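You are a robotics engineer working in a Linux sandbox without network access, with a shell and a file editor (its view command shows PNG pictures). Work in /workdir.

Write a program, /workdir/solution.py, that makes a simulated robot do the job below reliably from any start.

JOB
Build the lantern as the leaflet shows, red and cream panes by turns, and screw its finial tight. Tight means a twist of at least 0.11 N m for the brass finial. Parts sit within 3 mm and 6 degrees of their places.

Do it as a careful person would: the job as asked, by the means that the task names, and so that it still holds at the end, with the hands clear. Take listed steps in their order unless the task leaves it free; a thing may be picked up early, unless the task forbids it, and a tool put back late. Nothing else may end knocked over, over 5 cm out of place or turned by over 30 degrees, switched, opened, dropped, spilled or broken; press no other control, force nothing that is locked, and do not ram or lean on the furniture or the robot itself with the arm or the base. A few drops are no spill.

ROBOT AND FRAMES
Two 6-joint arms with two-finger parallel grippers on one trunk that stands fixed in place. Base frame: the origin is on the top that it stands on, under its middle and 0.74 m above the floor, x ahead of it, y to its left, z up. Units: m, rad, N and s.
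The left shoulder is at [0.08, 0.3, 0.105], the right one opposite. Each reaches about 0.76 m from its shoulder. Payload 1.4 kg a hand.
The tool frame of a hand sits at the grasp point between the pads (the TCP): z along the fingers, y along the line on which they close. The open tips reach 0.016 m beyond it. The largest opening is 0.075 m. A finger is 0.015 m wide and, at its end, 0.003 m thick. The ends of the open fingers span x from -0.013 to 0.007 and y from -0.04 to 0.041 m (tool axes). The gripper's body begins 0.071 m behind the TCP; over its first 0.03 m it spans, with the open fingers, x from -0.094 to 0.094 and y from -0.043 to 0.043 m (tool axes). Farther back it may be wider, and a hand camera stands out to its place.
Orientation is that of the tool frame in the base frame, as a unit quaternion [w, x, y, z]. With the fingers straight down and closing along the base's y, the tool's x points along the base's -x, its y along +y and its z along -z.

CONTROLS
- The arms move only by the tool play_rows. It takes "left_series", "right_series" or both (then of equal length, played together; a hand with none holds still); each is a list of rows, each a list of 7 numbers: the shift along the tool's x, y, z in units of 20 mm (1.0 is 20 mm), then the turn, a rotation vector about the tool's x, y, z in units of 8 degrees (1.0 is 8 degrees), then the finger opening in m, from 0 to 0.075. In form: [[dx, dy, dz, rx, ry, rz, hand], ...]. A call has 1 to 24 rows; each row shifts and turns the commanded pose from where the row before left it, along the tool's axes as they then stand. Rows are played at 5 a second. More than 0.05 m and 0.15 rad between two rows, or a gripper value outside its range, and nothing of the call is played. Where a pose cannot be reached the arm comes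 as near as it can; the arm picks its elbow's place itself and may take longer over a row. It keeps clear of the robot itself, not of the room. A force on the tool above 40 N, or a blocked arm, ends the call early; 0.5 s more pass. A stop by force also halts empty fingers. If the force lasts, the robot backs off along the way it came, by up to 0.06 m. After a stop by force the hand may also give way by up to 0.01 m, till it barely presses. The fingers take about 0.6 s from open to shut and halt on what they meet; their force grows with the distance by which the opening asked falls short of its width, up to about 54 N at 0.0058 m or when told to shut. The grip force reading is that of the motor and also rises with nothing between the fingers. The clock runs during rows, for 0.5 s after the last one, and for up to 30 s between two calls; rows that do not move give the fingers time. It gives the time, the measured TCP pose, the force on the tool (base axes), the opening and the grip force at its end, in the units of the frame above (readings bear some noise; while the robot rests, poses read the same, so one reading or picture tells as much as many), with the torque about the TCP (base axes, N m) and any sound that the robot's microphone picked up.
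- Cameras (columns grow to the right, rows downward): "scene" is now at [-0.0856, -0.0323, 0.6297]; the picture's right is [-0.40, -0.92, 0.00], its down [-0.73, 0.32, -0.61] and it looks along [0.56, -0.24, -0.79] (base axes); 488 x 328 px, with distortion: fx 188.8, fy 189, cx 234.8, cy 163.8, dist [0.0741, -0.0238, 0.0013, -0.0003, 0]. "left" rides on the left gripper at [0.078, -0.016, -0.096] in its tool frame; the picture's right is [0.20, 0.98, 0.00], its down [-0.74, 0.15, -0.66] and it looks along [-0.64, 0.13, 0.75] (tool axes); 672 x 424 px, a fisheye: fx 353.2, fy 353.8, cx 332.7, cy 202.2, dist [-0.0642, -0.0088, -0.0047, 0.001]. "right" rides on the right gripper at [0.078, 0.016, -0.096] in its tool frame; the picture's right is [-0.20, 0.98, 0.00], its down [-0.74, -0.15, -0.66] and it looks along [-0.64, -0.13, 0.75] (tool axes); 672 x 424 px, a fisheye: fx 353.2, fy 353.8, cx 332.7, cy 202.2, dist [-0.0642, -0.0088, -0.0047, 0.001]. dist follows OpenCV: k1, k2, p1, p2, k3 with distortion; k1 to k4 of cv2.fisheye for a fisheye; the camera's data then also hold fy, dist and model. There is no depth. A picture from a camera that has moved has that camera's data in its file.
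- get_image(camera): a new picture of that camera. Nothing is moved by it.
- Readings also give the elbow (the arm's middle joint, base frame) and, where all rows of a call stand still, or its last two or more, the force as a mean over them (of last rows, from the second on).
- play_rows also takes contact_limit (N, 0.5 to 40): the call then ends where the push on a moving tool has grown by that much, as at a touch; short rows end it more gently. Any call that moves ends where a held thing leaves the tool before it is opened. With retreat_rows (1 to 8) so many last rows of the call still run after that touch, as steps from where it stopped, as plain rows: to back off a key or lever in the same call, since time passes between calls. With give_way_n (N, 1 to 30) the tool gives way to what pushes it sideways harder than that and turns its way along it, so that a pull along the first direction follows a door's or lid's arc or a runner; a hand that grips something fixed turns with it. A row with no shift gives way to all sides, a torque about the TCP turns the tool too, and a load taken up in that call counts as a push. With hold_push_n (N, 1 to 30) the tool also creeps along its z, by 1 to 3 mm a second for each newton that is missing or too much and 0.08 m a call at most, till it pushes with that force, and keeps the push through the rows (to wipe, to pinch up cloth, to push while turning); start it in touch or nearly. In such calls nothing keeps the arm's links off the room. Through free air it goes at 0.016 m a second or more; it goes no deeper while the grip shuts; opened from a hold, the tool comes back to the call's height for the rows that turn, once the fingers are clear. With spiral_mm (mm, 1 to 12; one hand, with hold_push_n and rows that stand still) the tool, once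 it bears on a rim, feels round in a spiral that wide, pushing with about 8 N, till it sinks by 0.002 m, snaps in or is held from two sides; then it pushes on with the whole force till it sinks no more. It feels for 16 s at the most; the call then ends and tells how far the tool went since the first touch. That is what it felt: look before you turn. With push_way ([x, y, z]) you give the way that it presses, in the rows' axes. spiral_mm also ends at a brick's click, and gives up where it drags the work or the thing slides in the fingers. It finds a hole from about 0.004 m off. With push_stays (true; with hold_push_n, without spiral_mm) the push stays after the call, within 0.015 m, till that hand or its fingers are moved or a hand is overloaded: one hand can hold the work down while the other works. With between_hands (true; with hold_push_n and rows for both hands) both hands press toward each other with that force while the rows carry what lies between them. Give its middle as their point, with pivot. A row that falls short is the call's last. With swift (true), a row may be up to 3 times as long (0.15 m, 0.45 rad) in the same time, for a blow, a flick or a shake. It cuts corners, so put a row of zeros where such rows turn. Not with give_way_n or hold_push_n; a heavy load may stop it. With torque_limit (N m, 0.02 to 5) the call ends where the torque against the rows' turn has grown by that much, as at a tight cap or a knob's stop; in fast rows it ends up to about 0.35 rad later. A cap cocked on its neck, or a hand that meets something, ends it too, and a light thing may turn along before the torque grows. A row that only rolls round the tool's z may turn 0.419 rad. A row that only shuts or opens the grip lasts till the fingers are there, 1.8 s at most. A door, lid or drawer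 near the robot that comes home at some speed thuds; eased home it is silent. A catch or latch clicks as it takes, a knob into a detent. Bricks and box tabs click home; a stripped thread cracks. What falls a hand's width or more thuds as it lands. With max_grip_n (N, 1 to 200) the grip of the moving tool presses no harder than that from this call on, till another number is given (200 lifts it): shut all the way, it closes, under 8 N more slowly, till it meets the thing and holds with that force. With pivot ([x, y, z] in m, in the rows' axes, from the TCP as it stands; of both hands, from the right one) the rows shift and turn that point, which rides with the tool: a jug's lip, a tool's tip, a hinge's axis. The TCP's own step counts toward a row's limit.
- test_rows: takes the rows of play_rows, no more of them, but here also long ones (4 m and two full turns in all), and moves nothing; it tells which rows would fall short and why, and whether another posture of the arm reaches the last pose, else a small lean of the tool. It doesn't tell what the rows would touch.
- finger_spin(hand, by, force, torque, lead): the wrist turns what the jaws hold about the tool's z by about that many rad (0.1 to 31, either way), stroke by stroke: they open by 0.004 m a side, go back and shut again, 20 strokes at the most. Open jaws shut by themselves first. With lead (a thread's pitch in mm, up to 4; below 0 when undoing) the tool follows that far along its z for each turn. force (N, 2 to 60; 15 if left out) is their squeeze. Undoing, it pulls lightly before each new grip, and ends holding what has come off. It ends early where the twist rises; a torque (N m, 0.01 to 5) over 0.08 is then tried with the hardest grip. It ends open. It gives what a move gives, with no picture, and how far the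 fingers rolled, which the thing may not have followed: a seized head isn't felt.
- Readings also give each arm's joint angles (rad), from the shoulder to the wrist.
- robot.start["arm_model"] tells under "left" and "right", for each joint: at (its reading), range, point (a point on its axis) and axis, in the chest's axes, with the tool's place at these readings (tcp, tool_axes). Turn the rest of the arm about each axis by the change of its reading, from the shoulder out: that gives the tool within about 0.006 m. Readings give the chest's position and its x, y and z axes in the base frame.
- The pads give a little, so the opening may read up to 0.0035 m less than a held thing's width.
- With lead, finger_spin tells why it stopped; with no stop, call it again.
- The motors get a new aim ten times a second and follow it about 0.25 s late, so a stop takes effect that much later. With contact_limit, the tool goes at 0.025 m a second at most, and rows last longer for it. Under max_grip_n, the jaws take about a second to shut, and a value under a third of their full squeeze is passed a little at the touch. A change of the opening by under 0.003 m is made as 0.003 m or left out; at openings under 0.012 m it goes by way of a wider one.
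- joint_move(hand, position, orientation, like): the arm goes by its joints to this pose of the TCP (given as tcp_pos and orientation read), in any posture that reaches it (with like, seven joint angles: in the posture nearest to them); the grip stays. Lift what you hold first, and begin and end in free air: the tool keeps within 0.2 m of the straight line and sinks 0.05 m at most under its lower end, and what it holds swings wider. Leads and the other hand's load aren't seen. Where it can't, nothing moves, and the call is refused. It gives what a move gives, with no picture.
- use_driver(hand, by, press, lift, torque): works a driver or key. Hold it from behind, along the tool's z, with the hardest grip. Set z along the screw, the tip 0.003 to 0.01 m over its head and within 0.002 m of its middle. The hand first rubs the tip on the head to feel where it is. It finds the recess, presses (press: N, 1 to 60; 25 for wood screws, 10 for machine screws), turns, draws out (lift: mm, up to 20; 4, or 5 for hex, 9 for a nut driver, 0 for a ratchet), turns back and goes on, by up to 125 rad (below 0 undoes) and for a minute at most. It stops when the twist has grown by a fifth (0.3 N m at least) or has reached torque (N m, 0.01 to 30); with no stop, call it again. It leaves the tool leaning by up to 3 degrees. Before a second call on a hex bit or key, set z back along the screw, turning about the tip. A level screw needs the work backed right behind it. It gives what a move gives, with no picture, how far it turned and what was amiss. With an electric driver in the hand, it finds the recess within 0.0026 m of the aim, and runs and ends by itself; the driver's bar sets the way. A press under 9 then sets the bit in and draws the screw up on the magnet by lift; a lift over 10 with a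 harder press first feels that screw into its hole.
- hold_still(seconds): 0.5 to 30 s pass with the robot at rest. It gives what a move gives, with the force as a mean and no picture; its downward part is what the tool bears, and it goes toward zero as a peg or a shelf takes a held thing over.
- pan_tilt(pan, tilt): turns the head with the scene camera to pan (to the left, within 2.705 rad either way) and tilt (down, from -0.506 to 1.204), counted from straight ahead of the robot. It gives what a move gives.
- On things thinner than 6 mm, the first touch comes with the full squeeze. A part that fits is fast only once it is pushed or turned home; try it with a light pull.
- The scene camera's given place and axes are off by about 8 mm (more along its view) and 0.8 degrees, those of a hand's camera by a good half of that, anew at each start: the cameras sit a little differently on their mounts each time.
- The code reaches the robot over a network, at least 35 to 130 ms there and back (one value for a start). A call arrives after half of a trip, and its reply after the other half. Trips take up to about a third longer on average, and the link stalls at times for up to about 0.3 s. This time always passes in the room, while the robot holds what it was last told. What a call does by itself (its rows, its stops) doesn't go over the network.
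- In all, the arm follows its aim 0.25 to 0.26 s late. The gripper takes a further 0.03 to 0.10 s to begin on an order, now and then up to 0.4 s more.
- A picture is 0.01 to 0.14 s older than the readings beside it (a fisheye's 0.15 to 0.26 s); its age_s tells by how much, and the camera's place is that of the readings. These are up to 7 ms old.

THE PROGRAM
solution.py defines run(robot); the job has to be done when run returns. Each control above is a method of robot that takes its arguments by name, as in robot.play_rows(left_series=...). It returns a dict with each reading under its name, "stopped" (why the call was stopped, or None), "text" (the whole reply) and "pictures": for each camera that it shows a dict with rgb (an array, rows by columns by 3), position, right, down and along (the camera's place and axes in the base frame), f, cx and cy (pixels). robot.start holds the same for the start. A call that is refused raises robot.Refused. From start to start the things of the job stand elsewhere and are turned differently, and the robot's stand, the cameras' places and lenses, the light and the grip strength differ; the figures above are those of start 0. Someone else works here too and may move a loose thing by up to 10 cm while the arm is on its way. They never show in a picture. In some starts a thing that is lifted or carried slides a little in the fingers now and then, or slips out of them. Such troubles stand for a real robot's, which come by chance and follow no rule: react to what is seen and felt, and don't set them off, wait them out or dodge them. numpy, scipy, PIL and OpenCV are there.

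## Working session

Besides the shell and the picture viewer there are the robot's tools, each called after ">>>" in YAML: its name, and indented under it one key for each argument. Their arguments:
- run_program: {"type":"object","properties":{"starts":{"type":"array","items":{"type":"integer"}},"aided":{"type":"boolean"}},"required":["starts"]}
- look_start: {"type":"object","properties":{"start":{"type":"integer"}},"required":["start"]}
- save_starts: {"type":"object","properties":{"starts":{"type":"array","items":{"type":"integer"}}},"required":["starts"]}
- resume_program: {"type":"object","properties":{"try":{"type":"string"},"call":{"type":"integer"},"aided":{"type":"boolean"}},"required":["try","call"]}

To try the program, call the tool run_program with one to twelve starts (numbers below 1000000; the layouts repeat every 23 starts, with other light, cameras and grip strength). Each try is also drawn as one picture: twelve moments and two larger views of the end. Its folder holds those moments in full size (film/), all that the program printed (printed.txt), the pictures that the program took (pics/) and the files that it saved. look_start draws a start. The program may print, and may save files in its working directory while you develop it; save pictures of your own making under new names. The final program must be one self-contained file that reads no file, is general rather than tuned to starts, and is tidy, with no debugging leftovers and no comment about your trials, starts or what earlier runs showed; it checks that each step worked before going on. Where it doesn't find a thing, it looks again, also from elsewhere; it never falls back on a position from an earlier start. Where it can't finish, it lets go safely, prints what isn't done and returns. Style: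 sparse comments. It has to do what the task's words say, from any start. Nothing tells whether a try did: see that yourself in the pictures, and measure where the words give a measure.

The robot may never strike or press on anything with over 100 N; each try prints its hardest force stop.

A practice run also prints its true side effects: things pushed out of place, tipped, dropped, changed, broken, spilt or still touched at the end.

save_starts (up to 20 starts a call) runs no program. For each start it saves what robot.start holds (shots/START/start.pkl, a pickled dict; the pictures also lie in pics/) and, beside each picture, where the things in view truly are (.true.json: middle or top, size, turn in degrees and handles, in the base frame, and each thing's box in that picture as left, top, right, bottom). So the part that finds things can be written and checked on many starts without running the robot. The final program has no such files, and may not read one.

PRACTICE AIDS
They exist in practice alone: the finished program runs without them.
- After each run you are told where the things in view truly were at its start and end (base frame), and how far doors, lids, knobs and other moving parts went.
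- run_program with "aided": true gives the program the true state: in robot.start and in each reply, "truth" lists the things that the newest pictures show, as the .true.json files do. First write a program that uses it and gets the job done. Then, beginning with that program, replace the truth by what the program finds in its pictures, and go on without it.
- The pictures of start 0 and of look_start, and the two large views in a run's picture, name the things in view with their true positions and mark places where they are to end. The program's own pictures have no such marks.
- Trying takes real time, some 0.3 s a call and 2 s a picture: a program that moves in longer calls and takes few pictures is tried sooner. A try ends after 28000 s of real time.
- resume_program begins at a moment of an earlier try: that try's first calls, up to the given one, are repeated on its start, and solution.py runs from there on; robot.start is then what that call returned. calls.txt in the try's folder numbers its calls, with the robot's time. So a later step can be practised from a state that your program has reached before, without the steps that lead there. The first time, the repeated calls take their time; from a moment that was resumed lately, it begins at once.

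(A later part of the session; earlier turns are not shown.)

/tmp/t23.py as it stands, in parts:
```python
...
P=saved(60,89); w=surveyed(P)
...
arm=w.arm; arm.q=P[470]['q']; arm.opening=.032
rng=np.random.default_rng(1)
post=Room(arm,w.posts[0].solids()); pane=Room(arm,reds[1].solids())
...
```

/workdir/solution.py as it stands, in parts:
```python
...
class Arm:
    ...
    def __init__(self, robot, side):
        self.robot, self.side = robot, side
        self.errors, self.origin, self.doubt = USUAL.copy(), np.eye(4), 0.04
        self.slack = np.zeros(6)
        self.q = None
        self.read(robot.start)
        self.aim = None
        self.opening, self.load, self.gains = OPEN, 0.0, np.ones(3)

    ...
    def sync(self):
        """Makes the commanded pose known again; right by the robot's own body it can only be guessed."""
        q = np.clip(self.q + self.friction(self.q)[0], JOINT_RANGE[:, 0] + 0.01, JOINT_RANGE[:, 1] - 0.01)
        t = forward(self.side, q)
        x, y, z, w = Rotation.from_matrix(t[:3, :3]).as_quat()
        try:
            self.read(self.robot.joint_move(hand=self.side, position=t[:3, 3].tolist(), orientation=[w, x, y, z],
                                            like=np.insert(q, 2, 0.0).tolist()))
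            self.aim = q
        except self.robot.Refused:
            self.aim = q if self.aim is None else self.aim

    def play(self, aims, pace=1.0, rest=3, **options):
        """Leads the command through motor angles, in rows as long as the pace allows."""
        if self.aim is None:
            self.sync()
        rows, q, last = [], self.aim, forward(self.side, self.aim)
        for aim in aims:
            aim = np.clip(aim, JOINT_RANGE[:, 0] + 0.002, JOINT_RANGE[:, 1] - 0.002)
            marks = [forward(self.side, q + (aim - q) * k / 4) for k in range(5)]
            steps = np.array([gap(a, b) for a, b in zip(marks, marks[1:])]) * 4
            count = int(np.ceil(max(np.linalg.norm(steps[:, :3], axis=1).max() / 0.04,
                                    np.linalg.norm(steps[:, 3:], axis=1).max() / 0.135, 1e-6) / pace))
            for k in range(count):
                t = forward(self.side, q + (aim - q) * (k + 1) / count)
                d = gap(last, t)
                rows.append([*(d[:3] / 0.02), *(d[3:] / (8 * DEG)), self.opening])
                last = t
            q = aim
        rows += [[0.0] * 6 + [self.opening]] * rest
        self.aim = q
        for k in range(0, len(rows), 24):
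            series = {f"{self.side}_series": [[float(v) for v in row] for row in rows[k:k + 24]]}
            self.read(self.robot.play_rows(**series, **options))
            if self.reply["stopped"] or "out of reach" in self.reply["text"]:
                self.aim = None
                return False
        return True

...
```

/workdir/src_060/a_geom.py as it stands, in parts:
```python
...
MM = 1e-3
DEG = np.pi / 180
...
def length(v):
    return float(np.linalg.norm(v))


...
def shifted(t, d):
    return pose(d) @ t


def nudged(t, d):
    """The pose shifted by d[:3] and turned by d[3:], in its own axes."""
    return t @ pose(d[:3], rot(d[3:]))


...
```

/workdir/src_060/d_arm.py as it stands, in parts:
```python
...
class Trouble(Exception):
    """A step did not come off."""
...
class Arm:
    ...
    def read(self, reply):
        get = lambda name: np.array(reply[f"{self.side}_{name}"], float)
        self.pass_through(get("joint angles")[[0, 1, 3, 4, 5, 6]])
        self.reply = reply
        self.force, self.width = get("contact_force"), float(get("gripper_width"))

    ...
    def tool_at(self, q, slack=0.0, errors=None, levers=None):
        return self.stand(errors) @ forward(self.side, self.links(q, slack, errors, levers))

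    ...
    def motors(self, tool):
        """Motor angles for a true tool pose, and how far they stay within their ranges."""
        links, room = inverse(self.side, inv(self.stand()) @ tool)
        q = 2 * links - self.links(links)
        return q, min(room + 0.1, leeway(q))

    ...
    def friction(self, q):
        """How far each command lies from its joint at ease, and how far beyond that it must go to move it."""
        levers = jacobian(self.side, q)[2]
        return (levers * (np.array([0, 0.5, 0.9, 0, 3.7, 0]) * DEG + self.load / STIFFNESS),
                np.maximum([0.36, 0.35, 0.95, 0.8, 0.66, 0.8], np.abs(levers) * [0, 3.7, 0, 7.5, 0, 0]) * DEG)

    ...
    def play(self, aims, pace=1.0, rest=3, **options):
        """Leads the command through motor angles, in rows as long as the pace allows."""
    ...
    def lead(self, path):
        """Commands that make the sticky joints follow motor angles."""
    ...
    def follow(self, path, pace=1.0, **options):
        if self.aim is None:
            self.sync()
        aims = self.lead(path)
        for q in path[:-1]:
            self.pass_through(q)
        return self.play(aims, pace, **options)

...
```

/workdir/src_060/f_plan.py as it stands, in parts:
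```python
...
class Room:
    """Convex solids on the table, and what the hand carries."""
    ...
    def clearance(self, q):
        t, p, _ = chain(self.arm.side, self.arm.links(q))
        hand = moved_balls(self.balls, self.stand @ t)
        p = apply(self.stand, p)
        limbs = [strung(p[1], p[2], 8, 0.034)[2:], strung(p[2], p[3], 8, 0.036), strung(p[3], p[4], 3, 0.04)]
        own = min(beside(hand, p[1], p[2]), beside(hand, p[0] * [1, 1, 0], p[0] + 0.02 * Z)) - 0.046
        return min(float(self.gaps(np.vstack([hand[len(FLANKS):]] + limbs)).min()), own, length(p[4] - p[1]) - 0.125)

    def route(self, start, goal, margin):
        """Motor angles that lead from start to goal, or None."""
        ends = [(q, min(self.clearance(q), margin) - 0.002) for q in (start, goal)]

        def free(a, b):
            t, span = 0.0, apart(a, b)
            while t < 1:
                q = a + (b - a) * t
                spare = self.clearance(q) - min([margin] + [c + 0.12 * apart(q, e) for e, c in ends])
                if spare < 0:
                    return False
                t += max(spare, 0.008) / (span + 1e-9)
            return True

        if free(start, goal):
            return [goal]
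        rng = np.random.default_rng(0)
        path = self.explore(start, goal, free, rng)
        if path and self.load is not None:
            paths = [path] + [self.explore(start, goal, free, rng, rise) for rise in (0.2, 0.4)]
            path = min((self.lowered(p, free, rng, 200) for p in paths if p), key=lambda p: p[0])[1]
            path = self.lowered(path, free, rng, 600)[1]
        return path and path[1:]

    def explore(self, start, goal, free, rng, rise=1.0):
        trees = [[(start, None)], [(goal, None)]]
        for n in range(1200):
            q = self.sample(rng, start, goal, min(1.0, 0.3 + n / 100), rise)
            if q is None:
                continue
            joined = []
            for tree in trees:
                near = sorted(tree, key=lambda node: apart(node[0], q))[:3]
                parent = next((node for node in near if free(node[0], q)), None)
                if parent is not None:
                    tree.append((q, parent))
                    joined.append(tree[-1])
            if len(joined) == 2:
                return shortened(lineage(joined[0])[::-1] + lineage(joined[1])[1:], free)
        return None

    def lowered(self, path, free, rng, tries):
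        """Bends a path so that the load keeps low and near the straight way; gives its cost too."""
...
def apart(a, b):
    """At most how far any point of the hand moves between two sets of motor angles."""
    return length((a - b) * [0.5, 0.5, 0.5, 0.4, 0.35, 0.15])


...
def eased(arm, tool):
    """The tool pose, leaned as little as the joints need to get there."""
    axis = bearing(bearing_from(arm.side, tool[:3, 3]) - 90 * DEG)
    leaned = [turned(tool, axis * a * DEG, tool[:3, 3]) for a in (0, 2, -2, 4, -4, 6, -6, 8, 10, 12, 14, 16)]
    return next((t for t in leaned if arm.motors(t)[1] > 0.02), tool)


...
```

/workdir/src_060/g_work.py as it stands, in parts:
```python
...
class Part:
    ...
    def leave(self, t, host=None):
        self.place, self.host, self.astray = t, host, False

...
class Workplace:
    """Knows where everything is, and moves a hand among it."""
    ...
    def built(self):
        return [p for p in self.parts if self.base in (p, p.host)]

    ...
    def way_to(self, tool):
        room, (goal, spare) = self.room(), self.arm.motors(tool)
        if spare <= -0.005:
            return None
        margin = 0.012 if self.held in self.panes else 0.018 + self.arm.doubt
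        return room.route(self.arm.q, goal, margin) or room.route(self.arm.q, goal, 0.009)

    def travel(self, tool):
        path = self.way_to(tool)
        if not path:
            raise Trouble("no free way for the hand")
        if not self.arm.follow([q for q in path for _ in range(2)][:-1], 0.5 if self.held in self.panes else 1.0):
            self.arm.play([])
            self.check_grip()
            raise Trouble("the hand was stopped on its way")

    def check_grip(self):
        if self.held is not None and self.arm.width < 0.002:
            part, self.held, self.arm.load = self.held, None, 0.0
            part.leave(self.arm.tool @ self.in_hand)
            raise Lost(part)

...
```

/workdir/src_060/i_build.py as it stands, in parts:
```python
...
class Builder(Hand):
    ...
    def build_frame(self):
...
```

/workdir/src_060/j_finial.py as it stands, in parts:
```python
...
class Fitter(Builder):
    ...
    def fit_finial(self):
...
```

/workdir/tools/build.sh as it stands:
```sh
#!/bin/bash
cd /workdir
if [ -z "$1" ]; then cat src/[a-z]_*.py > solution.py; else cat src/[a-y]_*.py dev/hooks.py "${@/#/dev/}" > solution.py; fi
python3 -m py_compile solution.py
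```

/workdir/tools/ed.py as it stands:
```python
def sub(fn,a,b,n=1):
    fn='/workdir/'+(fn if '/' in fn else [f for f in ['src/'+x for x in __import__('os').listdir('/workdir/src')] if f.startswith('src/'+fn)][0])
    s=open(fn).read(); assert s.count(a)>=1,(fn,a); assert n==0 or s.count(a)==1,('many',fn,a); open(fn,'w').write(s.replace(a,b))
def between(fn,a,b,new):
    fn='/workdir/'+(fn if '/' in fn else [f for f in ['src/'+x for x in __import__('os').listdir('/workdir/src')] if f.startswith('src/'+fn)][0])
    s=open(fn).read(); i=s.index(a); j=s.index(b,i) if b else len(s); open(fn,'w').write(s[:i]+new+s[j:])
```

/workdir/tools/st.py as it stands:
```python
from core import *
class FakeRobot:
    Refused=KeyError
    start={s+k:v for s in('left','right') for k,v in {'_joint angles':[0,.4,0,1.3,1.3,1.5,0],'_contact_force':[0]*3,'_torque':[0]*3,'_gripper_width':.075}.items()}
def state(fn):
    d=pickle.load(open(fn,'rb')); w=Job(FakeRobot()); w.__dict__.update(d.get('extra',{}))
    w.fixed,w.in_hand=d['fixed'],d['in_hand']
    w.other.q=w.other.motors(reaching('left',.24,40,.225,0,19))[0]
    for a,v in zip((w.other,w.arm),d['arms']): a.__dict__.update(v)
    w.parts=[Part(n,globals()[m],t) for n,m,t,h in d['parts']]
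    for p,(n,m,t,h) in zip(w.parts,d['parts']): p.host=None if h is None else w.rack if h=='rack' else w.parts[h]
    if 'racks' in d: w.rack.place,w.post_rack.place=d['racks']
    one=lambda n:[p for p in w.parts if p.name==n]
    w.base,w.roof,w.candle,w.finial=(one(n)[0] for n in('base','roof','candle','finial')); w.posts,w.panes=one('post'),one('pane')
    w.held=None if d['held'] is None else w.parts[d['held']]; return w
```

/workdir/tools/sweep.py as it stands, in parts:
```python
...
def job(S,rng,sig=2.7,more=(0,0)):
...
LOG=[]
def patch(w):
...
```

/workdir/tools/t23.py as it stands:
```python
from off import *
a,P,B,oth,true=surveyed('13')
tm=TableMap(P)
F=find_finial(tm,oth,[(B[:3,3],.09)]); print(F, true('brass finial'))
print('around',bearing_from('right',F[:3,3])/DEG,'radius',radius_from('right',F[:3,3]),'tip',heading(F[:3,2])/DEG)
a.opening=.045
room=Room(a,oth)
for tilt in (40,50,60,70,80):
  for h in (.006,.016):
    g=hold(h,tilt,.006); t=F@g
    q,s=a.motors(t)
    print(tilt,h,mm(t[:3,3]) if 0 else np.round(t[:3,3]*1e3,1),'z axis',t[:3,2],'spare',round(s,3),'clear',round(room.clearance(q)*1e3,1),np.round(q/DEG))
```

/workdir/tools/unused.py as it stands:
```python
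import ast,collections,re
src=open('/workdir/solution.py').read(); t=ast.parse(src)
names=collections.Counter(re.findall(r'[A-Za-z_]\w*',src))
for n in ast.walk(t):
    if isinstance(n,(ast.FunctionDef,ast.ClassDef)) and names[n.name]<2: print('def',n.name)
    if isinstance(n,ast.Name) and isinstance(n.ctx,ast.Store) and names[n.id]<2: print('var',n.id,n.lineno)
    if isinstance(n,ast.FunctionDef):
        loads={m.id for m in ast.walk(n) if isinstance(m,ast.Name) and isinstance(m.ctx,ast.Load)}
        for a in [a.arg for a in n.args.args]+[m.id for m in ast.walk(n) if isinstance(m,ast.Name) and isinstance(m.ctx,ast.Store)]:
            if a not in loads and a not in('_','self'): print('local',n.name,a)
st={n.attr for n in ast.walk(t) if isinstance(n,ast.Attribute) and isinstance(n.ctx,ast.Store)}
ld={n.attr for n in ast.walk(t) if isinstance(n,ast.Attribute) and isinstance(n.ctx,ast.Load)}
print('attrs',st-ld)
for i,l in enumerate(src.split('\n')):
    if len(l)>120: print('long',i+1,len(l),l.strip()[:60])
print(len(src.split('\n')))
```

```bash
cd /workdir; cat > /tmp/t25.py <<'E'
exec(open('/tmp/t23.py').read().split("seen={}")[0])
def taut(start,path): return [q for a,b in zip([start]+path,path) for q in (a+np.clip(b-a,-.1*DEG,.1*DEG),b)]
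def real(q0,side,way,k=1.0):
    arm.q=q0; e,b=arm.friction(q0); aim=q0+e+side*b; q=q0.copy(); out=[]
    for nxt in arm.lead(way):
        for s in np.linspace(0,1,60):
            a=aim+(nxt-aim)*s; e,b=arm.friction(q); q=np.clip(q,a-e-k*b,a-e+k*b); out.append(q)
        aim=nxt
    return out
q0=P[470]['q']; side=np.sign(P[470]['q']-P[456]['q'])*(abs(P[470]['q']-P[456]['q'])>.1*DEG); print(side)
for n in range(6):
    arm.q=q0
    w.base.leave(nudged(B,rng.normal(size=6)*np.r_[[1.5*MM]*3,[.3*DEG]*3]))
    goal=nudged(arm.tool_at(P[473]['q']),rng.normal(size=6)*np.r_[[1.5*MM]*3,[.3*DEG]*3])
    path=w.way_to(goal); room=w.room()
    print(n,arm.tool_at(path[0])[:3,3],end=' ')
    for name,way in (('old',[q for q in path for _ in range(2)][:-1]),('taut',taut(q0,path))):
        for k in (1,1.3):
            qs=real(q0,side,way,k); print(name,k,'post %.1f all %.1f |'%(min(map(post.clearance,qs))/MM,min(map(room.clearance,qs))/MM),end=' ')
    print()
E
python3 /tmp/t25.py; cat tools/sweep.py; cat tools/fake.py | head -80
```

```text
[-0.  1. -1.  1.  0. -0.]
0 [ 0.355 -0.192  0.246] old 1 post 19.2 all 8.8 | old 1.3 post 19.1 all 8.7 | taut 1 post 20.2 all 11.1 | taut 1.3 post 20.3 all 9.5 | 
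1 [ 0.354 -0.192  0.247] old 1 post 19.1 all 11.6 | old 1.3 post 19.0 all 10.5 | taut 1 post 20.2 all 11.6 | taut 1.3 post 20.5 all 10.5 | 
2 [ 0.371 -0.262  0.235] old 1 post 3.2 all 5.3 | old 1.3 post 1.5 all 3.1 | taut 1 post 9.1 all 7.9 | taut 1.3 post 7.7 all 8.3 | 
3 [ 0.372 -0.263  0.235] old 1 post 2.9 all 3.9 | old 1.3 post 1.1 all 1.7 | taut 1 post 9.2 all 9.0 | taut 1.3 post 7.3 all 7.5 | 
4 [ 0.353 -0.191  0.246] old 1 post 19.4 all 8.6 | old 1.3 post 19.4 all 8.7 | taut 1 post 20.4 all 8.6 | taut 1.3 post 20.9 all 9.5 | 
5 [ 0.354 -0.191  0.247] old 1 post 19.5 all 9.6 | old 1.3 post 19.2 all 8.9 | taut 1 post 20.5 all 9.0 | taut 1.3 post 20.6 all 8.9 | 
from st import *
import json,time,glob
def layout(S):
    T={}
    for f in sorted(glob.glob(f'/workdir/shots/{S}/pics/*.true.json')):
        for t in json.load(open(f))['things']: T[(t['name'],tuple(t['centre']))]=t
    return list(T.values())
def job(S,rng,sig=2.7,more=(0,0)):
    w=state('/workdir/runs/049_start50/state_c43.pkl'); T=layout(S)
    one=lambda n:[t for t in T if t['name']==n]
    ps=np.array([t['centre'] for t in T if t['name'].endswith('silk pane')]); po=np.array([t['centre'] for t in T if t['name']=='lantern post'])
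    dy=ps[0,1]+.382; dx=-.05 if dy<-.12 else 0
    posts=flat(.23+dx,.023+dy,0); panes=flat(.3395+dx,-.382+dy,0)
    ex=rng.normal(0,.008); S_=pose((ex+more[0],more[1],0))
    posts,panes=S_@posts,S_@panes
    w.post_rack.leave(posts); w.rack.leave(panes)
    for p,t in zip(w.posts,sorted(POST_PLACES,key=lambda t:t[:2,3]@(0.3,1))): p.leave(posts@t)
    leaflet = pose(X * (w.panes[-1].pose[0, 3] + 0.062), rot(Y * 15 * DEG))
    w.fixed = [moved_solid(POST_RACK.solids[-1], posts), moved_solid(PANE_RACK.solids[-1], panes),
                      box_solid((0, -1, -0.1), (0.3, 1, 0.5), leaflet),
                      box_solid((0.12, posts[1, 3] + 0.1, 0), (1, 1, 0.07)),
                      box_solid((-0.075, -0.045, 0), (0.015, 0.045, 0.7))]
    for p,n in((w.base,'lantern base'),(w.roof,'lantern roof'),(w.candle,'electric candle')):
        t=one(n)[0]; p.leave(S_@flat(*t['centre'][:2],t['yaw']*DEG))
    t=one('brass finial')[0]
    w.finial.leave(S_@(lying(FINIAL,t['centre'],rng.uniform(0,6.3) if rng.random()<.7 else t['yaw']*DEG) if t['tilt']>45 else flat(*t['centre'][:2],0)))
    for a in (w.arm,w.other):
        a.errors=USUAL.copy(); a.errors[3:6]=np.clip(rng.normal(0,sig,3),-5.5,5.5)*DEG; a.errors[1:3]=rng.normal(0,.5,2)*DEG; a.doubt=0
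    w.other.doubt=.04
    w.arm.q=w.arm.motors(reaching('right',.25,10,.205,0,15))[0]
    return w
LOG=[]
def patch(w):
    def travel(tool):
        path=w.way_to(tool)
        if not path: raise Trouble('no free way (%s spare %.3f)'%(w.held and w.held.name,w.arm.motors(tool)[1]))
        w.arm.q=path[-1]
    def at(tool): w.arm.q=w.arm.motors(tool)[0]
    def take(part,g,grasp):
        w.planned_hold=g; g=inv(part.pose)@w.leaned(part)@g; w.grasp=grasp; w.arm.opening=grasp.opening
        travel(way_out(w.arm,part.pose@g)[-1]); tool=part.pose@g
        sp=w.arm.motors(tool)[1]
        if sp<.02: LOG.append('%s tight %.3f'%(part.name,sp))
        if grasp is not GRASPS[part.name]: LOG.append('MAKESHIFT %s w%.0f'%(part.name,grasp.width*1e3))
        w.held=part; w.in_hand=squeezed(inv(tool)@part.pose,part.name=='pane'); w.arm.opening=0; at(shifted(tool,Z*(grasp.depth+.006)))
    def let_go(t,host=None):
        tool=t@inv(w.in_hand); w.arm.opening=w.grasp.opening-.004; w.held.leave(t if host is None else inv(host.pose)@t,host); w.held=None; at(way_out(w.arm,tool)[-1])
    def set_down(t):
        travel(shifted(t@inv(w.in_hand),Z*.018)); let_go(t)
    def put(seat,host):
        w.look=lambda h:(None,0.0)
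        part=w.held
        turn=w.reach(part,w.grasp).turn(placed(seat,host),inv(w.in_hand))[1]
        if turn is None: raise Trouble('awry '+part.name)
        ts,aside=seat@turn,.008*Z
        if host is w.base and (part.name == "pane" or part.name == "post" and len(w.racked()) < 6):
            aside = 0.032 * unit(host.pose[:3, :3] @ seat[:3, 3] * [1, 1, 0]) + 0.002 * Z
        travel(eased(w.arm,w.over(ts,host,.005,aside)))
        sp=min(w.arm.motors(w.over(ts,host,h))[1] for h in(.006,-w.grasp.depth))
        if sp<.02: LOG.append('put %s tight %.3f'%(part.name,sp))
        let_go(placed(ts,host),host)
    def straighten():
        w.arm.opening=.032
        for p in w.panes: travel(way_out(w.arm,p.pose@w.best_hold(p,p.pose))[-1])
    def steady():
        w.arm.opening=OPEN
        travel(reaching("right", 0.25, bearing_from("right", w.base.pose[:3, 3]) / DEG - 55, 0.2, 0, 15))
        with w.left_hand() as arm:
            arm.doubt=0; ways=ways_to_pinch(Room(arm,w.solids(*w.built()),None,OPEN),w.roof.pose); arm.opening=OPEN
            if not ways: raise Trouble('no pinch')
            *way,pinch=ways[0][1]; LOG.append('pinch %.0f/%.0f'%(ways[0][0]*1e3,length((way[0]-pinch)[:3,3])*1e3))
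            for b in way: travel(b)
            arm.opening=.005; at(pinch); arm.width=.005
        w.left_holds=w.roof
    def screw():
        w.arm.opening=.042; travel(w.round_finial(30))
        for z in (THREAD,0):
            w.finial.leave(pose(Z*(HUB_TOP+z)),w.roof); room=w.room(w.finial)
            s=[w.arm.motors(w.round_finial(y)) for y in range(-42,55,8)]
            sp,c=min(x[1] for x in s),min(room.clearance(x[0]) for x in s)
            if sp<.02 or c<.002: LOG.append('stroke spare %.3f clear %.4f'%(sp,c))
    w.travel,w.take,w.set_down,w.put,w.straighten_panes,w.steady_roof,w.screw_finial=travel,take,set_down,put,straighten,steady,screw
    w.open_to=lambda o:setattr(w.arm,'opening',o); w.see=lambda *a:None; w.see_lantern=lambda p:None; w.check_roof=lambda:None; w.arm.picture=lambda *a:None
    w.withdraw_left=lambda:None
if __name__=='__main__':
    for seed in range(int(sys.argv[1]),int(sys.argv[2])):
        S=[0,2,3,5,7,8,11,14,15,16,17,24,27][seed%13]; rng=np.random.default_rng(seed); LOG.clear(); t0=time.time()
        w=job(S,rng); patch(w)
        try: w.build_frame(); w.fit_finial(); r='ok'
        except Trouble as e: r='FAIL %s built %d'%(e,len(w.built()))
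        print(seed,'S',S,(w.arm.errors[3:6]/DEG).round(1),r,LOG,'base r %.2f b %.0f'%(radius_from('right',w.base.pose[:3,3]),bearing_from('right',w.base.pose[:3,3])/DEG),'%.0fs'%(time.time()-t0),flush=True)
import sys; sys.path.insert(0,'/workdir/tools')
from st import *
import time
U=np.r_[[MM]*3,[DEG]*3]; rng=np.random.default_rng(1); S=collections.defaultdict(list)
for run in sys.argv[2:]:
    L=load(run); d0=rundir(run); R=pickle.load(open(d0+'/rec.pkl','rb'))
    cs=sorted(int(f.split('_c')[-1][:-4]) for f in glob.glob(d0+'/state_c*.pkl'))
    import re
    call={}; c=0
    for l in open(d0+'/trace.txt'):
        m=re.search(r' c(\d+)',l)
        if l.startswith('TAKE'): c=int(m[1])
        m=re.match(r'  held (\d+)',l)
        if m: call[int(m[1])]=c
    for i,d in enumerate(L):
        if d['name'].startswith('put') and d['name'][4:] in sys.argv[1].split(',') and L[i-1]['name'].startswith('take') and i in call:
            name=d['name'][4:]; w=state(d0+'/state_c%d.pkl'%max(x for x in cs if x<=call[i]))
            pic=picof(w.arm,d,4,own=True); fs=[f for f in d['fits'] if f['model']==name.upper()]
            ref=max(fs,key=lambda f:f['match']); part=min((p for p in w.parts if p.name==name and p.host is None),key=lambda p:0)
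            w.held=part; true=inv(pic.tool)@fs[0]['guess']; w.arm.q=d['q']
            for g in d['fits']:
                if g['model']=='?': w.base.leave(g['pose'])
            out=[]
            for k in range(4):
                mv=np.zeros(6) if k==0 else np.r_[rng.uniform(-4,4)*MM,0,-rng.uniform(2,10)*MM,0,rng.uniform(-8,8)*DEG,0]
                w.in_hand=pose(mv[:3],rot(mv[3:]))@true; t0=time.time(); w.see_held(pic,1.5*MM)
                e=inv(true)@w.in_hand; e=(length(e[:2,3])/MM,e[2,3]/MM,lean(e)/DEG); S[name,k>0].append(e); out.append('%.1f/%.1f/%.1f'%e)
            if max(float(o.split('/')[0]) for o in out)>2.5: print(run,i,name,'%.2f'%ref['match'],out)
for k,v in S.items(): print(k,len(v),'lateral,z,tilt 50/80/95%',np.percentile(np.abs(v),[50,80,95],axis=0).T.round(1).tolist())
```

```bash
cd /workdir/tools; cat ed.py; cat > /tmp/e1.py <<'E'
import sys; sys.path.insert(0,'/workdir/tools')
from ed import *
s=open('/workdir/src/f_plan.py').read()
a=s.index('    def route(self, start, goal, margin):'); b=s.index('    def explore(self')
new='''    def keeping(self, margin, start, goal):
        """A test for legs of a way that keeps a margin, but for near its ends."""
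        ends = [(q, min(self.clearance(q), margin) - 0.002) for q in (start, goal)]

        def free(a, b):
            t, span = 0.0, apart(a, b)
            while t < 1:
                q = a + (b - a) * t
                spare = self.clearance(q) - min([margin] + [c + 0.12 * apart(q, e) for e, c in ends])
                if spare < 0:
                    return False
                t += max(spare, 0.008) / (span + 1e-9)
            return True

        return free

    def risen(self, q, margin):
        """Motor angles straight above others, as far up as it takes to gain a margin."""
        tool, first = self.arm.tool_at(q), self.clearance(q)
        most = first
        for height in np.arange(0.006, 0.07, 0.006):
            above, spare = self.arm.motors(eased(self.arm, shifted(tool, Z * height)))
            clear = self.clearance(above)
            if most > margin or clear < first - 0.002 or spare < 0.01:
                break
            if clear > most + MM:
                q, most = above, clear
        return q

    def route(self, start, goal, margin):
        """Motor angles that lead from start to goal, or None."""
        if self.keeping(margin, start, goal)(start, goal):
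            return [goal]
        first, last = self.risen(start, margin), self.risen(goal, margin)
        free, rng = self.keeping(margin, first, last), np.random.default_rng(0)
        if free(first, last):
            return [first, last, goal]
        path = self.explore(first, last, free, rng)
        if path and self.load is not None:
            paths = [path] + [self.explore(first, last, free, rng, rise) for rise in (0.2, 0.4)]
            path = min((self.lowered(p, free, rng, 200) for p in paths if p), key=lambda p: p[0])[1]
            path = self.lowered(path, free, rng, 600)[1]
        return path and path + [goal]

    def paced(self, start, path):
        """Steps along a path, short where things are near; each leg first takes up the joints' friction."""
        steps = []
        for a, b in zip([start] + path, path):
            t = 0.0
            if apart(a, b) > 0:
                steps.append(a + np.clip(b - a, -0.1 * DEG, 0.1 * DEG))
            while t < 1 and apart(a, b) > 0:
                t = min(1.0, t + max(1.3 * self.clearance(a + (b - a) * t), 0.014) / apart(a, b))
                steps.append(a + (b - a) * t)
        return steps

'''
open('/workdir/src/f_plan.py','w').write(s[:a]+new+s[b:])
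s=open('/workdir/src/g_work.py').read()
old=s[s.index("        margin = 0.012 if self.held in self.panes"):s.index("            self.arm.play([])\n            self.check_grip()")]
new='''        margin = 0.028 if self.held is None else 0.012 if self.held in self.panes else 0.018
        paths = (room.route(self.arm.q, goal, m) for m in (margin + self.arm.doubt, 0.7 * margin, 0.009))
        return next((room.paced(self.arm.q, path) for path in paths if path), None)

    def travel(self, tool):
        path = self.way_to(tool)
        if path is None:
            raise Trouble("no free way for the hand")
        if not self.arm.follow(path, 0.5 if self.held in self.panes else 1.0):
'''
open('/workdir/src/g_work.py','w').write(s.replace(old,new))
E
python3 /tmp/e1.py; grep -n "way_to" ../src/*.py ../dev/*.py; sed -n '/def way_to/,/def check_grip/p' ../src/g_work.py
```

```text
def sub(fn,a,b,n=1):
    fn='/workdir/'+(fn if '/' in fn else [f for f in ['src/'+x for x in __import__('os').listdir('/workdir/src')] if f.startswith('src/'+fn)][0])
    s=open(fn).read(); assert s.count(a)>=1,(fn,a); assert n==0 or s.count(a)==1,('many',fn,a); open(fn,'w').write(s.replace(a,b))
def between(fn,a,b,new):
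    fn='/workdir/'+(fn if '/' in fn else [f for f in ['src/'+x for x in __import__('os').listdir('/workdir/src')] if f.startswith('src/'+fn)][0])
    s=open(fn).read(); i=s.index(a); j=s.index(b,i) if b else len(s); open(fn,'w').write(s[:i]+new+s[j:])
../src/g_work.py:108:    def way_to(self, tool):
../src/g_work.py:117:        path = self.way_to(tool)
../src/g_work.py:198:            elif self.room().clearance(q) > 0.012 and self.way_to(tool):
    def way_to(self, tool):
        room, (goal, spare) = self.room(), self.arm.motors(tool)
        if spare <= -0.005:
            return None
        margin = 0.028 if self.held is None else 0.012 if self.held in self.panes else 0.018
        paths = (room.route(self.arm.q, goal, m) for m in (margin + self.arm.doubt, 0.7 * margin, 0.009))
        return next((room.paced(self.arm.q, path) for path in paths if path), None)

    def travel(self, tool):
        path = self.way_to(tool)
        if path is None:
            raise Trouble("no free way for the hand")
        if not self.arm.follow(path, 0.5 if self.held in self.panes else 1.0):
            self.arm.play([])
            self.check_grip()
            raise Trouble("the hand was stopped on its way")

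    def check_grip(self):
```

```bash
cd /workdir/tools; cat > /tmp/e2.py <<'E'
import sys; sys.path.insert(0,'/workdir/tools')
from ed import *
between('f_','''            t = 0.0
            if apart(a, b) > 0:''','''        return steps''','''            done, span = 0.0, apart(a, b)
            if span:
                steps.append(a + np.clip(b - a, -0.1 * DEG, 0.1 * DEG))
            while done < span:
                done = min(span, done + max(1.3 * self.clearance(steps[-1]), 0.014))
                steps.append(a + (b - a) * done / span)
''')
between('g_','        margin = 0.028 if','        return next((room.paced','''        margins = [0.028, 0.018] if self.held is None else [0.012] if self.held in self.panes else [0.018]
        paths = (room.route(self.arm.q, goal, margin) for margin in [m + self.arm.doubt for m in margins] + [0.009])
''')
E
python3 /tmp/e2.py; cat > /tmp/sw2.py <<'E'
import sys; sys.path.insert(0,'/workdir/tools')
import sweep as SW
from st import *
import time
calls=[]; R=Room.route
def route(self,s,g,m):
    p=R(self,s,g,m); calls.append((m,p is not None)); return p
Room.route=route
W=Workplace.way_to; ST=[]
def way_to(w,tool):
    calls.clear(); t0=time.time(); steps=W(w,tool); dt=time.time()-t0
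    if not steps: return steps
    arm,room=w.arm,w.room(); q=arm.q.copy(); e,b=arm.friction(q); aim=q+e-np.sign(steps[0]-q)*b; out=[]
    for nxt in arm.lead(steps):
        for s in np.linspace(0,1,5)[1:]:
            a=aim+(nxt-aim)*s; e,b=arm.friction(q); q=np.clip(q,a-e-1.3*b,a-e+1.3*b); out.append(q)
        aim=nxt
    c=np.array([room.clearance(q) for q in out]); far=np.array([min(length((arm.tool_at(q)-arm.tool_at(x))[:2,3]) for x in (arm.q,steps[-1]))>.015 for q in out])
    ST.append((arm.side[0],w.held.name if w.held else '-',calls[-1][0],len(calls),len(steps),min(room.clearance(arm.q),room.clearance(steps[-1])),c.min(),c[far].min() if far.any() else 1,dt))
    return steps
Workplace.way_to=way_to
for seed in range(int(sys.argv[1]),int(sys.argv[2])):
    S=[0,2,3,5,7,8,11,14,15,16,17,24,27][seed%13]; rng=np.random.default_rng(seed); SW.LOG.clear(); ST.clear(); t0=time.time()
    w=SW.job(S,rng); SW.patch(w)
    try: w.build_frame(); w.fit_finial(); r='ok'
    except Trouble as e: r='FAIL %s built %d'%(e,len(w.built()))
    print(seed,'S',S,r,SW.LOG,'%.0fs'%(time.time()-t0),'n',len(ST),'steps',sum(s[4] for s in ST),'max dt %.1f'%max(s[-1] for s in ST),flush=True)
    for s in ST:
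        if s[3]>1 or s[7]<.013 or s[6]<.005 or s[4]>40: print('    %s %-7s m %.3f tries %d steps %d ends %.1f min %.1f far %.1f dt %.1f'%(s[:5]+tuple(np.array(s[5:8])*1e3)+s[8:]),flush=True)
E
(timeout 560 python3 /tmp/sw2.py 0 3 > /tmp/sw_a.txt 2>&1 &); timeout 560 python3 /tmp/sw2.py 6 9 > /tmp/sw_b.txt 2>&1; sleep 5; cat /tmp/sw_a.txt /tmp/sw_b.txt
```

```text
0 S 0 ok ['pinch 28/112'] 100s n 44 steps 1023 max dt 21.2
    r candle  m 0.018 tries 1 steps 44 ends 15.0 min 15.0 far 17.3 dt 21.2
    r -       m 0.028 tries 1 steps 24 ends -1.7 min -1.8 far 36.5 dt 0.1
    r post    m 0.018 tries 1 steps 41 ends 6.0 min 6.0 far 16.1 dt 8.7
    r pane    m 0.012 tries 1 steps 45 ends 7.0 min 7.0 far 12.3 dt 7.4
    r pane    m 0.012 tries 1 steps 34 ends 7.0 min 7.0 far 12.0 dt 3.4
    r roof    m 0.018 tries 1 steps 38 ends 6.5 min 5.0 far 23.3 dt 5.3
    r finial  m 0.018 tries 1 steps 41 ends 9.5 min 9.5 far 18.1 dt 4.4
    r -       m 0.028 tries 1 steps 32 ends 5.2 min 4.0 far 1000.0 dt 0.1
1 S 2 ok ['pinch 33/112', 'MAKESHIFT finial w25'] 111s n 46 steps 1060 max dt 9.9
    r -       m 0.028 tries 1 steps 24 ends -1.9 min -2.0 far 35.4 dt 0.1
    r post    m 0.018 tries 1 steps 41 ends 6.0 min 6.0 far 16.1 dt 8.9
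    r pane    m 0.012 tries 1 steps 45 ends 7.0 min 7.0 far 12.4 dt 7.9
    r pane    m 0.012 tries 1 steps 32 ends 7.0 min 7.0 far 11.8 dt 3.3
    r pane    m 0.012 tries 1 steps 38 ends 7.0 min 7.0 far 12.3 dt 5.4
    r roof    m 0.018 tries 1 steps 42 ends 4.1 min 2.3 far 25.1 dt 4.4
    r finial  m 0.009 tries 2 steps 30 ends 9.6 min 9.6 far 15.4 dt 8.5
    r -       m 0.009 tries 3 steps 26 ends 13.0 min 9.5 far 11.7 dt 3.0
    r finial  m 0.018 tries 1 steps 44 ends 9.5 min 9.5 far 17.7 dt 9.9
    r -       m 0.028 tries 1 steps 30 ends 5.2 min 4.1 far 1000.0 dt 0.1
2 S 3 ok ['pinch 31/112', 'MAKESHIFT finial w25', 'stroke spare -0.006 clear 0.0111'] 108s n 46 steps 1022 max dt 10.3
    r -       m 0.028 tries 1 steps 24 ends -1.9 min -1.9 far 35.7 dt 0.1
    r post    m 0.018 tries 1 steps 42 ends 6.1 min 6.1 far 15.4 dt 6.5
    r pane    m 0.012 tries 1 steps 50 ends 7.0 min 7.0 far 10.0 dt 10.3
    r pane    m 0.012 tries 1 steps 32 ends 7.0 min 7.0 far 12.1 dt 3.6
    r pane    m 0.012 tries 1 steps 43 ends 7.0 min 7.0 far 11.4 dt 9.2
    r roof    m 0.018 tries 1 steps 37 ends 4.0 min 2.6 far 18.5 dt 4.2
    r -       m 0.009 tries 3 steps 14 ends 13.1 min 10.9 far 1000.0 dt 2.7
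    r finial  m 0.018 tries 1 steps 43 ends 9.6 min 9.6 far 17.9 dt 9.3
    r -       m 0.028 tries 1 steps 32 ends 5.0 min 3.6 far 1000.0 dt 0.1
6 S 11 ok ['pinch 48/112', 'MAKESHIFT finial w25'] 106s n 46 steps 1054 max dt 16.1
    r -       m 0.028 tries 1 steps 25 ends -1.7 min -1.8 far 36.1 dt 0.1
    r pane    m 0.012 tries 1 steps 30 ends 7.0 min 7.0 far 9.3 dt 6.4
    r pane    m 0.012 tries 1 steps 34 ends 7.1 min 7.1 far 12.5 dt 4.7
    r pane    m 0.012 tries 1 steps 28 ends 7.1 min 7.1 far 11.9 dt 0.1
    r -       m 0.028 tries 1 steps 29 ends 5.2 min 4.4 far 1000.0 dt 0.1
7 S 14 ok ['pinch 23/112'] 102s n 44 steps 989 max dt 20.6
    r -       m 0.028 tries 1 steps 24 ends -1.7 min -1.8 far 35.2 dt 0.1
    r pane    m 0.012 tries 1 steps 35 ends 7.0 min 7.0 far 12.9 dt 5.1
    r -       m 0.028 tries 1 steps 29 ends 5.2 min 4.4 far 1000.0 dt 0.1
8 S 15 ok ['pinch 20/112', 'MAKESHIFT finial w25'] 116s n 46 steps 1101 max dt 22.7
    r -       m 0.028 tries 1 steps 28 ends -1.9 min -1.9 far 31.3 dt 0.2
    r post    m 0.018 tries 1 steps 49 ends 6.0 min 6.0 far 17.5 dt 13.5
    r post    m 0.018 tries 1 steps 43 ends 6.0 min 6.0 far 20.6 dt 6.6
    r pane    m 0.012 tries 1 steps 26 ends 7.0 min 7.0 far 12.4 dt 2.0
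    r pane    m 0.012 tries 1 steps 37 ends 7.0 min 7.0 far 9.6 dt 22.7
    r pane    m 0.012 tries 1 steps 31 ends 7.0 min 7.0 far 13.0 dt 3.6
    r -       m 0.028 tries 1 steps 26 ends 5.3 min 4.4 far 1000.0 dt 0.0
```

```bash
cd /workdir/tools; cat > /tmp/e3.py <<'E'
import sys; sys.path.insert(0,'/workdir/tools')
from ed import *
sub('d_','''        self.aim = None
        self.opening, self.load''','''        self.aim, self.thud = None, False
        self.opening, self.load''')
sub('d_','''        self.aim = q
        for k in range(0, len(rows), 24):''','''        self.aim, self.thud = q, False
        for k in range(0, len(rows), 24):''')
sub('d_','''            if self.reply["stopped"] or''','''            self.thud |= "thud" in self.reply["text"]
            if self.reply["stopped"] or''')
sub('g_','''            raise Trouble("the hand was stopped on its way")
''','''            raise Trouble("the hand was stopped on its way")
        if self.arm.thud:
            self.check_grip()
            raise Trouble("something has fallen")
''')
E
python3 /tmp/e3.py; cd /workdir; tools/build.sh; (cd tools; python3 unused.py); awk 'length>120' solution.py | wc -l; diff /tmp/final_060.py solution.py; cp -r src src_063; grep -il thud runs/0*/trace.txt runs/0*/printed.txt 2>/dev/null; grep -h -i "thud" runs/0[45]*/trace.txt | cut -c1-160 | head -30
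```

```text
def run
attrs set()
2843
0
806c806
<         self.aim = None
---
>         self.aim, self.thud = None, False
904c904
<         self.aim = q
---
>         self.aim, self.thud = q, False
907a908
>             self.thud |= "thud" in self.reply["text"]
1431,1432c1432,1433
<     def route(self, start, goal, margin):
<         """Motor angles that lead from start to goal, or None."""
---
>     def keeping(self, margin, start, goal):
>         """A test for legs of a way that keeps a margin, but for near its ends."""
1445c1446,1463
<         if free(start, goal):
---
>         return free
> 
>     def risen(self, q, margin):
>         """Motor angles straight above others, as far up as it takes to gain a margin."""
>         tool, first = self.arm.tool_at(q), self.clearance(q)
>         most = first
>         for height in np.arange(0.006, 0.07, 0.006):
>             above, spare = self.arm.motors(eased(self.arm, shifted(tool, Z * height)))
>             clear = self.clearance(above)
>             if most > margin or clear < first - 0.002 or spare < 0.01:
>                 break
>             if clear > most + MM:
>                 q, most = above, clear
>         return q
> 
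>     def route(self, start, goal, margin):
>         """Motor angles that lead from start to goal, or None."""
>         if self.keeping(margin, start, goal)(start, goal):
1447,1448c1465,1469
<         rng = np.random.default_rng(0)
<         path = self.explore(start, goal, free, rng)
---
>         first, last = self.risen(start, margin), self.risen(goal, margin)
>         free, rng = self.keeping(margin, first, last), np.random.default_rng(0)
>         if free(first, last):
>             return [first, last, goal]
>         path = self.explore(first, last, free, rng)
1450c1471
<             paths = [path] + [self.explore(start, goal, free, rng, rise) for rise in (0.2, 0.4)]
---
>             paths = [path] + [self.explore(first, last, free, rng, rise) for rise in (0.2, 0.4)]
1453c1474,1486
<         return path and path[1:]
---
>         return path and path + [goal]
> 
>     def paced(self, start, path):
>         """Steps along a path, short where things are near; each leg first takes up the joints' friction."""
>         steps = []
>         for a, b in zip([start] + path, path):
>             done, span = 0.0, apart(a, b)
>             if span:
>                 steps.append(a + np.clip(b - a, -0.1 * DEG, 0.1 * DEG))
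>             while done < span:
>                 done = min(span, done + max(1.3 * self.clearance(steps[-1]), 0.014))
>                 steps.append(a + (b - a) * done / span)
>         return steps
1651,1652c1684,1686
<         margin = 0.012 if self.held in self.panes else 0.018 + self.arm.doubt
<         return room.route(self.arm.q, goal, margin) or room.route(self.arm.q, goal, 0.009)
---
>         margins = [0.028, 0.018] if self.held is None else [0.012] if self.held in self.panes else [0.018]
>         paths = (room.route(self.arm.q, goal, margin) for margin in [m + self.arm.doubt for m in margins] + [0.009])
>         return next((room.paced(self.arm.q, path) for path in paths if path), None)
1656c1690
<         if not path:
---
>         if path is None:
1658c1692
<         if not self.arm.follow([q for q in path for _ in range(2)][:-1], 0.5 if self.held in self.panes else 1.0):
---
>         if not self.arm.follow(path, 0.5 if self.held in self.panes else 1.0):
1661a1696,1698
>         if self.arm.thud:
>             self.check_grip()
>             raise Trouble("something has fallen")
runs/050_start48/trace.txt
runs/050_start73/trace.txt
runs/051_start48/trace.txt
runs/057_start49/trace.txt
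runs/062_start89/printed.txt
   [put pane 527.6] heard: thud, thud
   [put pane 473.0] heard: thud
   [put pane 578.0] heard: thud, thud
   [put pane 1770.7] heard: thud stopped in row 24 (right hand): the held thing left the tool; the commanded pose is now the measured one
```

>>> run_program:
  starts: [113,121,112,94,96,51]

```text
start 113: the simulator could not run this start; take another

start 121: the simulator could not run this start; take another

start 112: the program ran to its end; ended at 1808 s after 1064 calls; force stops 0; side effects: none; picture: runs/063_start112/film.png
truly, at the start (base frame, m): lantern base middle [0.383, -0.218, 0.016], turned 20.0 degrees; electric candle middle [0.189, -0.24, 0.033], turned 39.0 degrees; lantern post middle [0.207, 0.069, 0.075], turned -90.0 degrees; red silk pane middle [0.227, -0.382, 0.069], turned -90.0 degrees; lantern post middle [0.207, 0.023, 0.075], turned -90.0 degrees; cream silk pane middle [0.362, -0.382, 0.069], turned -90.0 degrees; lantern post middle [0.207, -0.023, 0.075], turned -90.0 degrees; red silk pane middle [0.272, -0.382, 0.069], turned -90.0 degrees; lantern post middle [0.253, 0.069, 0.075], turned -90.0 degrees; cream silk pane middle [0.407, -0.382, 0.069], turned -90.0 degrees; lantern post middle [0.253, 0.023, 0.075], turned -90.0 degrees; red silk pane middle [0.317, -0.382, 0.069], turned -90.0 degrees; lantern post middle [0.253, -0.023, 0.075], turned -90.0 degrees; cream silk pane middle [0.452, -0.382, 0.069], turned -90.0 degrees; lantern roof middle [0.403, 0.019, 0.034], turned -80.0 degrees; model leg middle [0.367, 0.348, 0.033], turned -90.0 degrees
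truly, at the end (base frame, m): lantern base middle [0.319, -0.199, 0.016], turned 21.0 degrees; electric candle middle [0.319, -0.199, 0.051], turned 74.0 degrees; lantern post middle [0.308, -0.27, 0.092], turned -158.0 degrees; red silk pane middle [0.257, -0.19, 0.084], turned 81.0 degrees; lantern post middle [0.375, -0.245, 0.092], turned -157.0 degrees; cream silk pane middle [0.279, -0.247, 0.084], turned -39.0 degrees; red silk pane middle [0.341, -0.258, 0.084], turned 21.0 degrees; lantern post middle [0.252, -0.225, 0.092], turned -127.0 degrees; cream silk pane middle [0.296, -0.141, 0.084], turned 21.0 degrees; lantern post middle [0.263, -0.154, 0.092], turned -128.0 degrees; lantern post middle [0.331, -0.128, 0.092], turned -129.0 degrees; cream silk pane middle [0.381, -0.209, 0.084], turned 81.0 degrees; lantern roof middle [0.319, -0.199, 0.187], turned -99.0 degrees; brass finial middle [0.319, -0.199, 0.232], turned -138.0 degrees; model leg middle [0.319, 0.348, 0.033], turned -90.0 degrees; model leg middle [0.271, 0.348, 0.033], turned -90.0 degrees
The lantern is built and its finial is tight.

start 94: the program ran to its end; ended at 1526 s after 919 calls; force stops 0; side effects: none; picture: runs/063_start94/film.png
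truly, at the start (base frame, m): lantern base middle [0.409, -0.203, 0.016], turned 83.0 degrees; electric candle middle [0.261, -0.203, 0.033], turned -155.0 degrees; lantern post middle [0.207, 0.069, 0.075], turned -90.0 degrees; red silk pane middle [0.227, -0.382, 0.069], turned -90.0 degrees; lantern post middle [0.207, 0.023, 0.075], turned -90.0 degrees; cream silk pane middle [0.362, -0.382, 0.069], turned -90.0 degrees; lantern post middle [0.207, -0.023, 0.075], turned -90.0 degrees; red silk pane middle [0.272, -0.382, 0.069], turned -90.0 degrees; lantern post middle [0.253, 0.069, 0.075], turned -90.0 degrees; cream silk pane middle [0.407, -0.382, 0.069], turned -90.0 degrees; lantern post middle [0.253, 0.023, 0.075], turned -90.0 degrees; red silk pane middle [0.317, -0.382, 0.069], turned -90.0 degrees; lantern post middle [0.253, -0.023, 0.075], turned -90.0 degrees; cream silk pane middle [0.452, -0.382, 0.069], turned -90.0 degrees; lantern roof middle [0.399, 0.027, 0.034], turned -99.0 degrees; model leg middle [0.367, 0.348, 0.033], turned -90.0 degrees
truly, at the end (base frame, m): lantern base middle [0.292, -0.2, 0.016], turned 84.0 degrees; electric candle middle [0.292, -0.2, 0.051], turned -176.0 degrees; lantern post middle [0.234, -0.158, 0.092], turned -141.0 degrees; red silk pane middle [0.231, -0.193, 0.084], turned 84.0 degrees; lantern post middle [0.301, -0.129, 0.092], turned -112.0 degrees; cream silk pane middle [0.255, -0.25, 0.084], turned -37.0 degrees; red silk pane middle [0.317, -0.258, 0.084], turned 23.0 degrees; lantern post middle [0.227, -0.229, 0.092], turned -127.0 degrees; cream silk pane middle [0.267, -0.144, 0.084], turned 24.0 degrees; lantern post middle [0.285, -0.271, 0.092], turned -141.0 degrees; lantern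 post middle [0.351, -0.242, 0.092], turned -141.0 degrees; cream silk pane middle [0.354, -0.208, 0.084], turned 83.0 degrees; lantern roof middle [0.293, -0.2, 0.187], turned -96.0 degrees; brass finial middle [0.422, -0.251, 0.012], turned -110.0 degrees; model leg middle [0.271, 0.348, 0.033], turned -90.0 degrees; model leg middle [0.319, 0.348, 0.033], turned -90.0 degrees
Setback: the finial is not where it was.
Setback: the finial is not where it was.
Setback: the hand can't get at the finial.
Setback: the hand can't get at the finial.
Setback: the hand can't get at the finial.
Setback: the hand can't get at the finial.
Not done: 1 x finial not fitted, finial not tight.

start 96: the program ran to its end; ended at 1963 s after 1194 calls; force stops 0; side effects: none; picture: runs/063_start96/film.png
truly, at the start (base frame, m): lantern base middle [0.397, -0.191, 0.016], turned -82.0 degrees; electric candle middle [0.177, -0.232, 0.033], turned 150.0 degrees; lantern post middle [0.207, 0.069, 0.075], turned -90.0 degrees; red silk pane middle [0.227, -0.382, 0.069], turned -90.0 degrees; lantern post middle [0.207, 0.023, 0.075], turned -90.0 degrees; cream silk pane middle [0.362, -0.382, 0.069], turned -90.0 degrees; lantern post middle [0.207, -0.023, 0.075], turned -90.0 degrees; red silk pane middle [0.272, -0.382, 0.069], turned -90.0 degrees; lantern post middle [0.253, 0.069, 0.075], turned -90.0 degrees; cream silk pane middle [0.407, -0.382, 0.069], turned -90.0 degrees; lantern post middle [0.253, 0.023, 0.075], turned -90.0 degrees; red silk pane middle [0.317, -0.382, 0.069], turned -90.0 degrees; lantern post middle [0.253, -0.023, 0.075], turned -90.0 degrees; cream silk pane middle [0.452, -0.382, 0.069], turned -90.0 degrees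; lantern roof middle [0.409, 0.035, 0.034], turned -171.0 degrees; brass finial middle [0.366, -0.474, 0.012], turned -16.0 degrees
truly, at the end (base frame, m): lantern base middle [0.296, -0.201, 0.016], turned -97.0 degrees; electric candle middle [0.296, -0.201, 0.051], turned 157.0 degrees; lantern post middle [0.239, -0.157, 0.092], turned -142.0 degrees; red silk pane middle [0.234, -0.192, 0.084], turned 82.0 degrees; lantern post middle [0.306, -0.13, 0.092], turned -113.0 degrees; cream silk pane middle [0.256, -0.254, 0.084], turned -37.0 degrees; lantern post middle [0.362, -0.174, 0.092], turned -127.0 degrees; red silk pane middle [0.32, -0.258, 0.084], turned 22.0 degrees; lantern post middle [0.23, -0.229, 0.092], turned -131.0 degrees; cream silk pane middle [0.273, -0.143, 0.084], turned 23.0 degrees; lantern post middle [0.286, -0.272, 0.092], turned -134.0 degrees; red silk pane middle [0.333, -0.151, 0.084], turned -38.0 degrees; lantern post middle [0.353, -0.245, 0.092], turned -139.0 degrees; cream silk pane middle [0.358, -0.209, 0.084], turned 82.0 degrees; lantern roof middle [0.296, -0.201, 0.187], turned 142.0 degrees; brass finial middle [0.296, -0.201, 0.232], turned 176.0 degrees
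Setback: something is in the hand's way.
The lantern is built and its finial is tight.

start 51: the program ran to its end; ended at 1654 s after 987 calls; force stops 0; side effects: none; picture: runs/063_start51/film.png
truly, at the start (base frame, m): lantern base middle [0.269, -0.208, 0.016], turned 74.0 degrees; electric candle middle [0.419, -0.281, 0.033], turned -138.0 degrees; lantern post middle [0.207, 0.069, 0.075], turned -90.0 degrees; red silk pane middle [0.227, -0.382, 0.069], turned -90.0 degrees; lantern post middle [0.207, 0.023, 0.075], turned -90.0 degrees; cream silk pane middle [0.362, -0.382, 0.069], turned -90.0 degrees; lantern post middle [0.207, -0.023, 0.075], turned -90.0 degrees; red silk pane middle [0.272, -0.382, 0.069], turned -90.0 degrees; lantern post middle [0.253, 0.069, 0.075], turned -90.0 degrees; cream silk pane middle [0.407, -0.382, 0.069], turned -90.0 degrees; lantern post middle [0.253, 0.023, 0.075], turned -90.0 degrees; red silk pane middle [0.317, -0.382, 0.069], turned -90.0 degrees; lantern post middle [0.253, -0.023, 0.075], turned -90.0 degrees; cream silk pane middle [0.452, -0.382, 0.069], turned -90.0 degrees; lantern roof middle [0.406, 0.029, 0.034], turned -86.0 degrees; brass finial middle [0.396, -0.481, 0.012], turned -38.0 degrees
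truly, at the end (base frame, m): lantern base middle [0.307, -0.196, 0.016], turned 84.0 degrees; electric candle middle [0.307, -0.196, 0.051], turned -99.0 degrees; lantern post middle [0.249, -0.153, 0.092], turned -110.0 degrees; red silk pane middle [0.245, -0.189, 0.084], turned 83.0 degrees; lantern post middle [0.315, -0.125, 0.092], turned -127.0 degrees; cream silk pane middle [0.27, -0.246, 0.084], turned -37.0 degrees; red silk pane middle [0.331, -0.254, 0.084], turned 23.0 degrees; lantern post middle [0.241, -0.225, 0.092], turned -127.0 degrees; cream silk pane middle [0.282, -0.139, 0.084], turned 23.0 degrees; lantern post middle [0.299, -0.268, 0.092], turned -108.0 degrees; red silk pane middle [0.344, -0.146, 0.084], turned -37.0 degrees; lantern post middle [0.365, -0.239, 0.092], turned -154.0 degrees; cream silk pane middle [0.369, -0.204, 0.084], turned 83.0 degrees; lantern roof middle [0.307, -0.197, 0.187], turned -97.0 degrees; brass finial middle [0.307, -0.197, 0.232], turned 179.0 degrees; model leg middle [0.271, 0.348, 0.033], turned -90.0 degrees
The lantern is built and its finial is tight.
```

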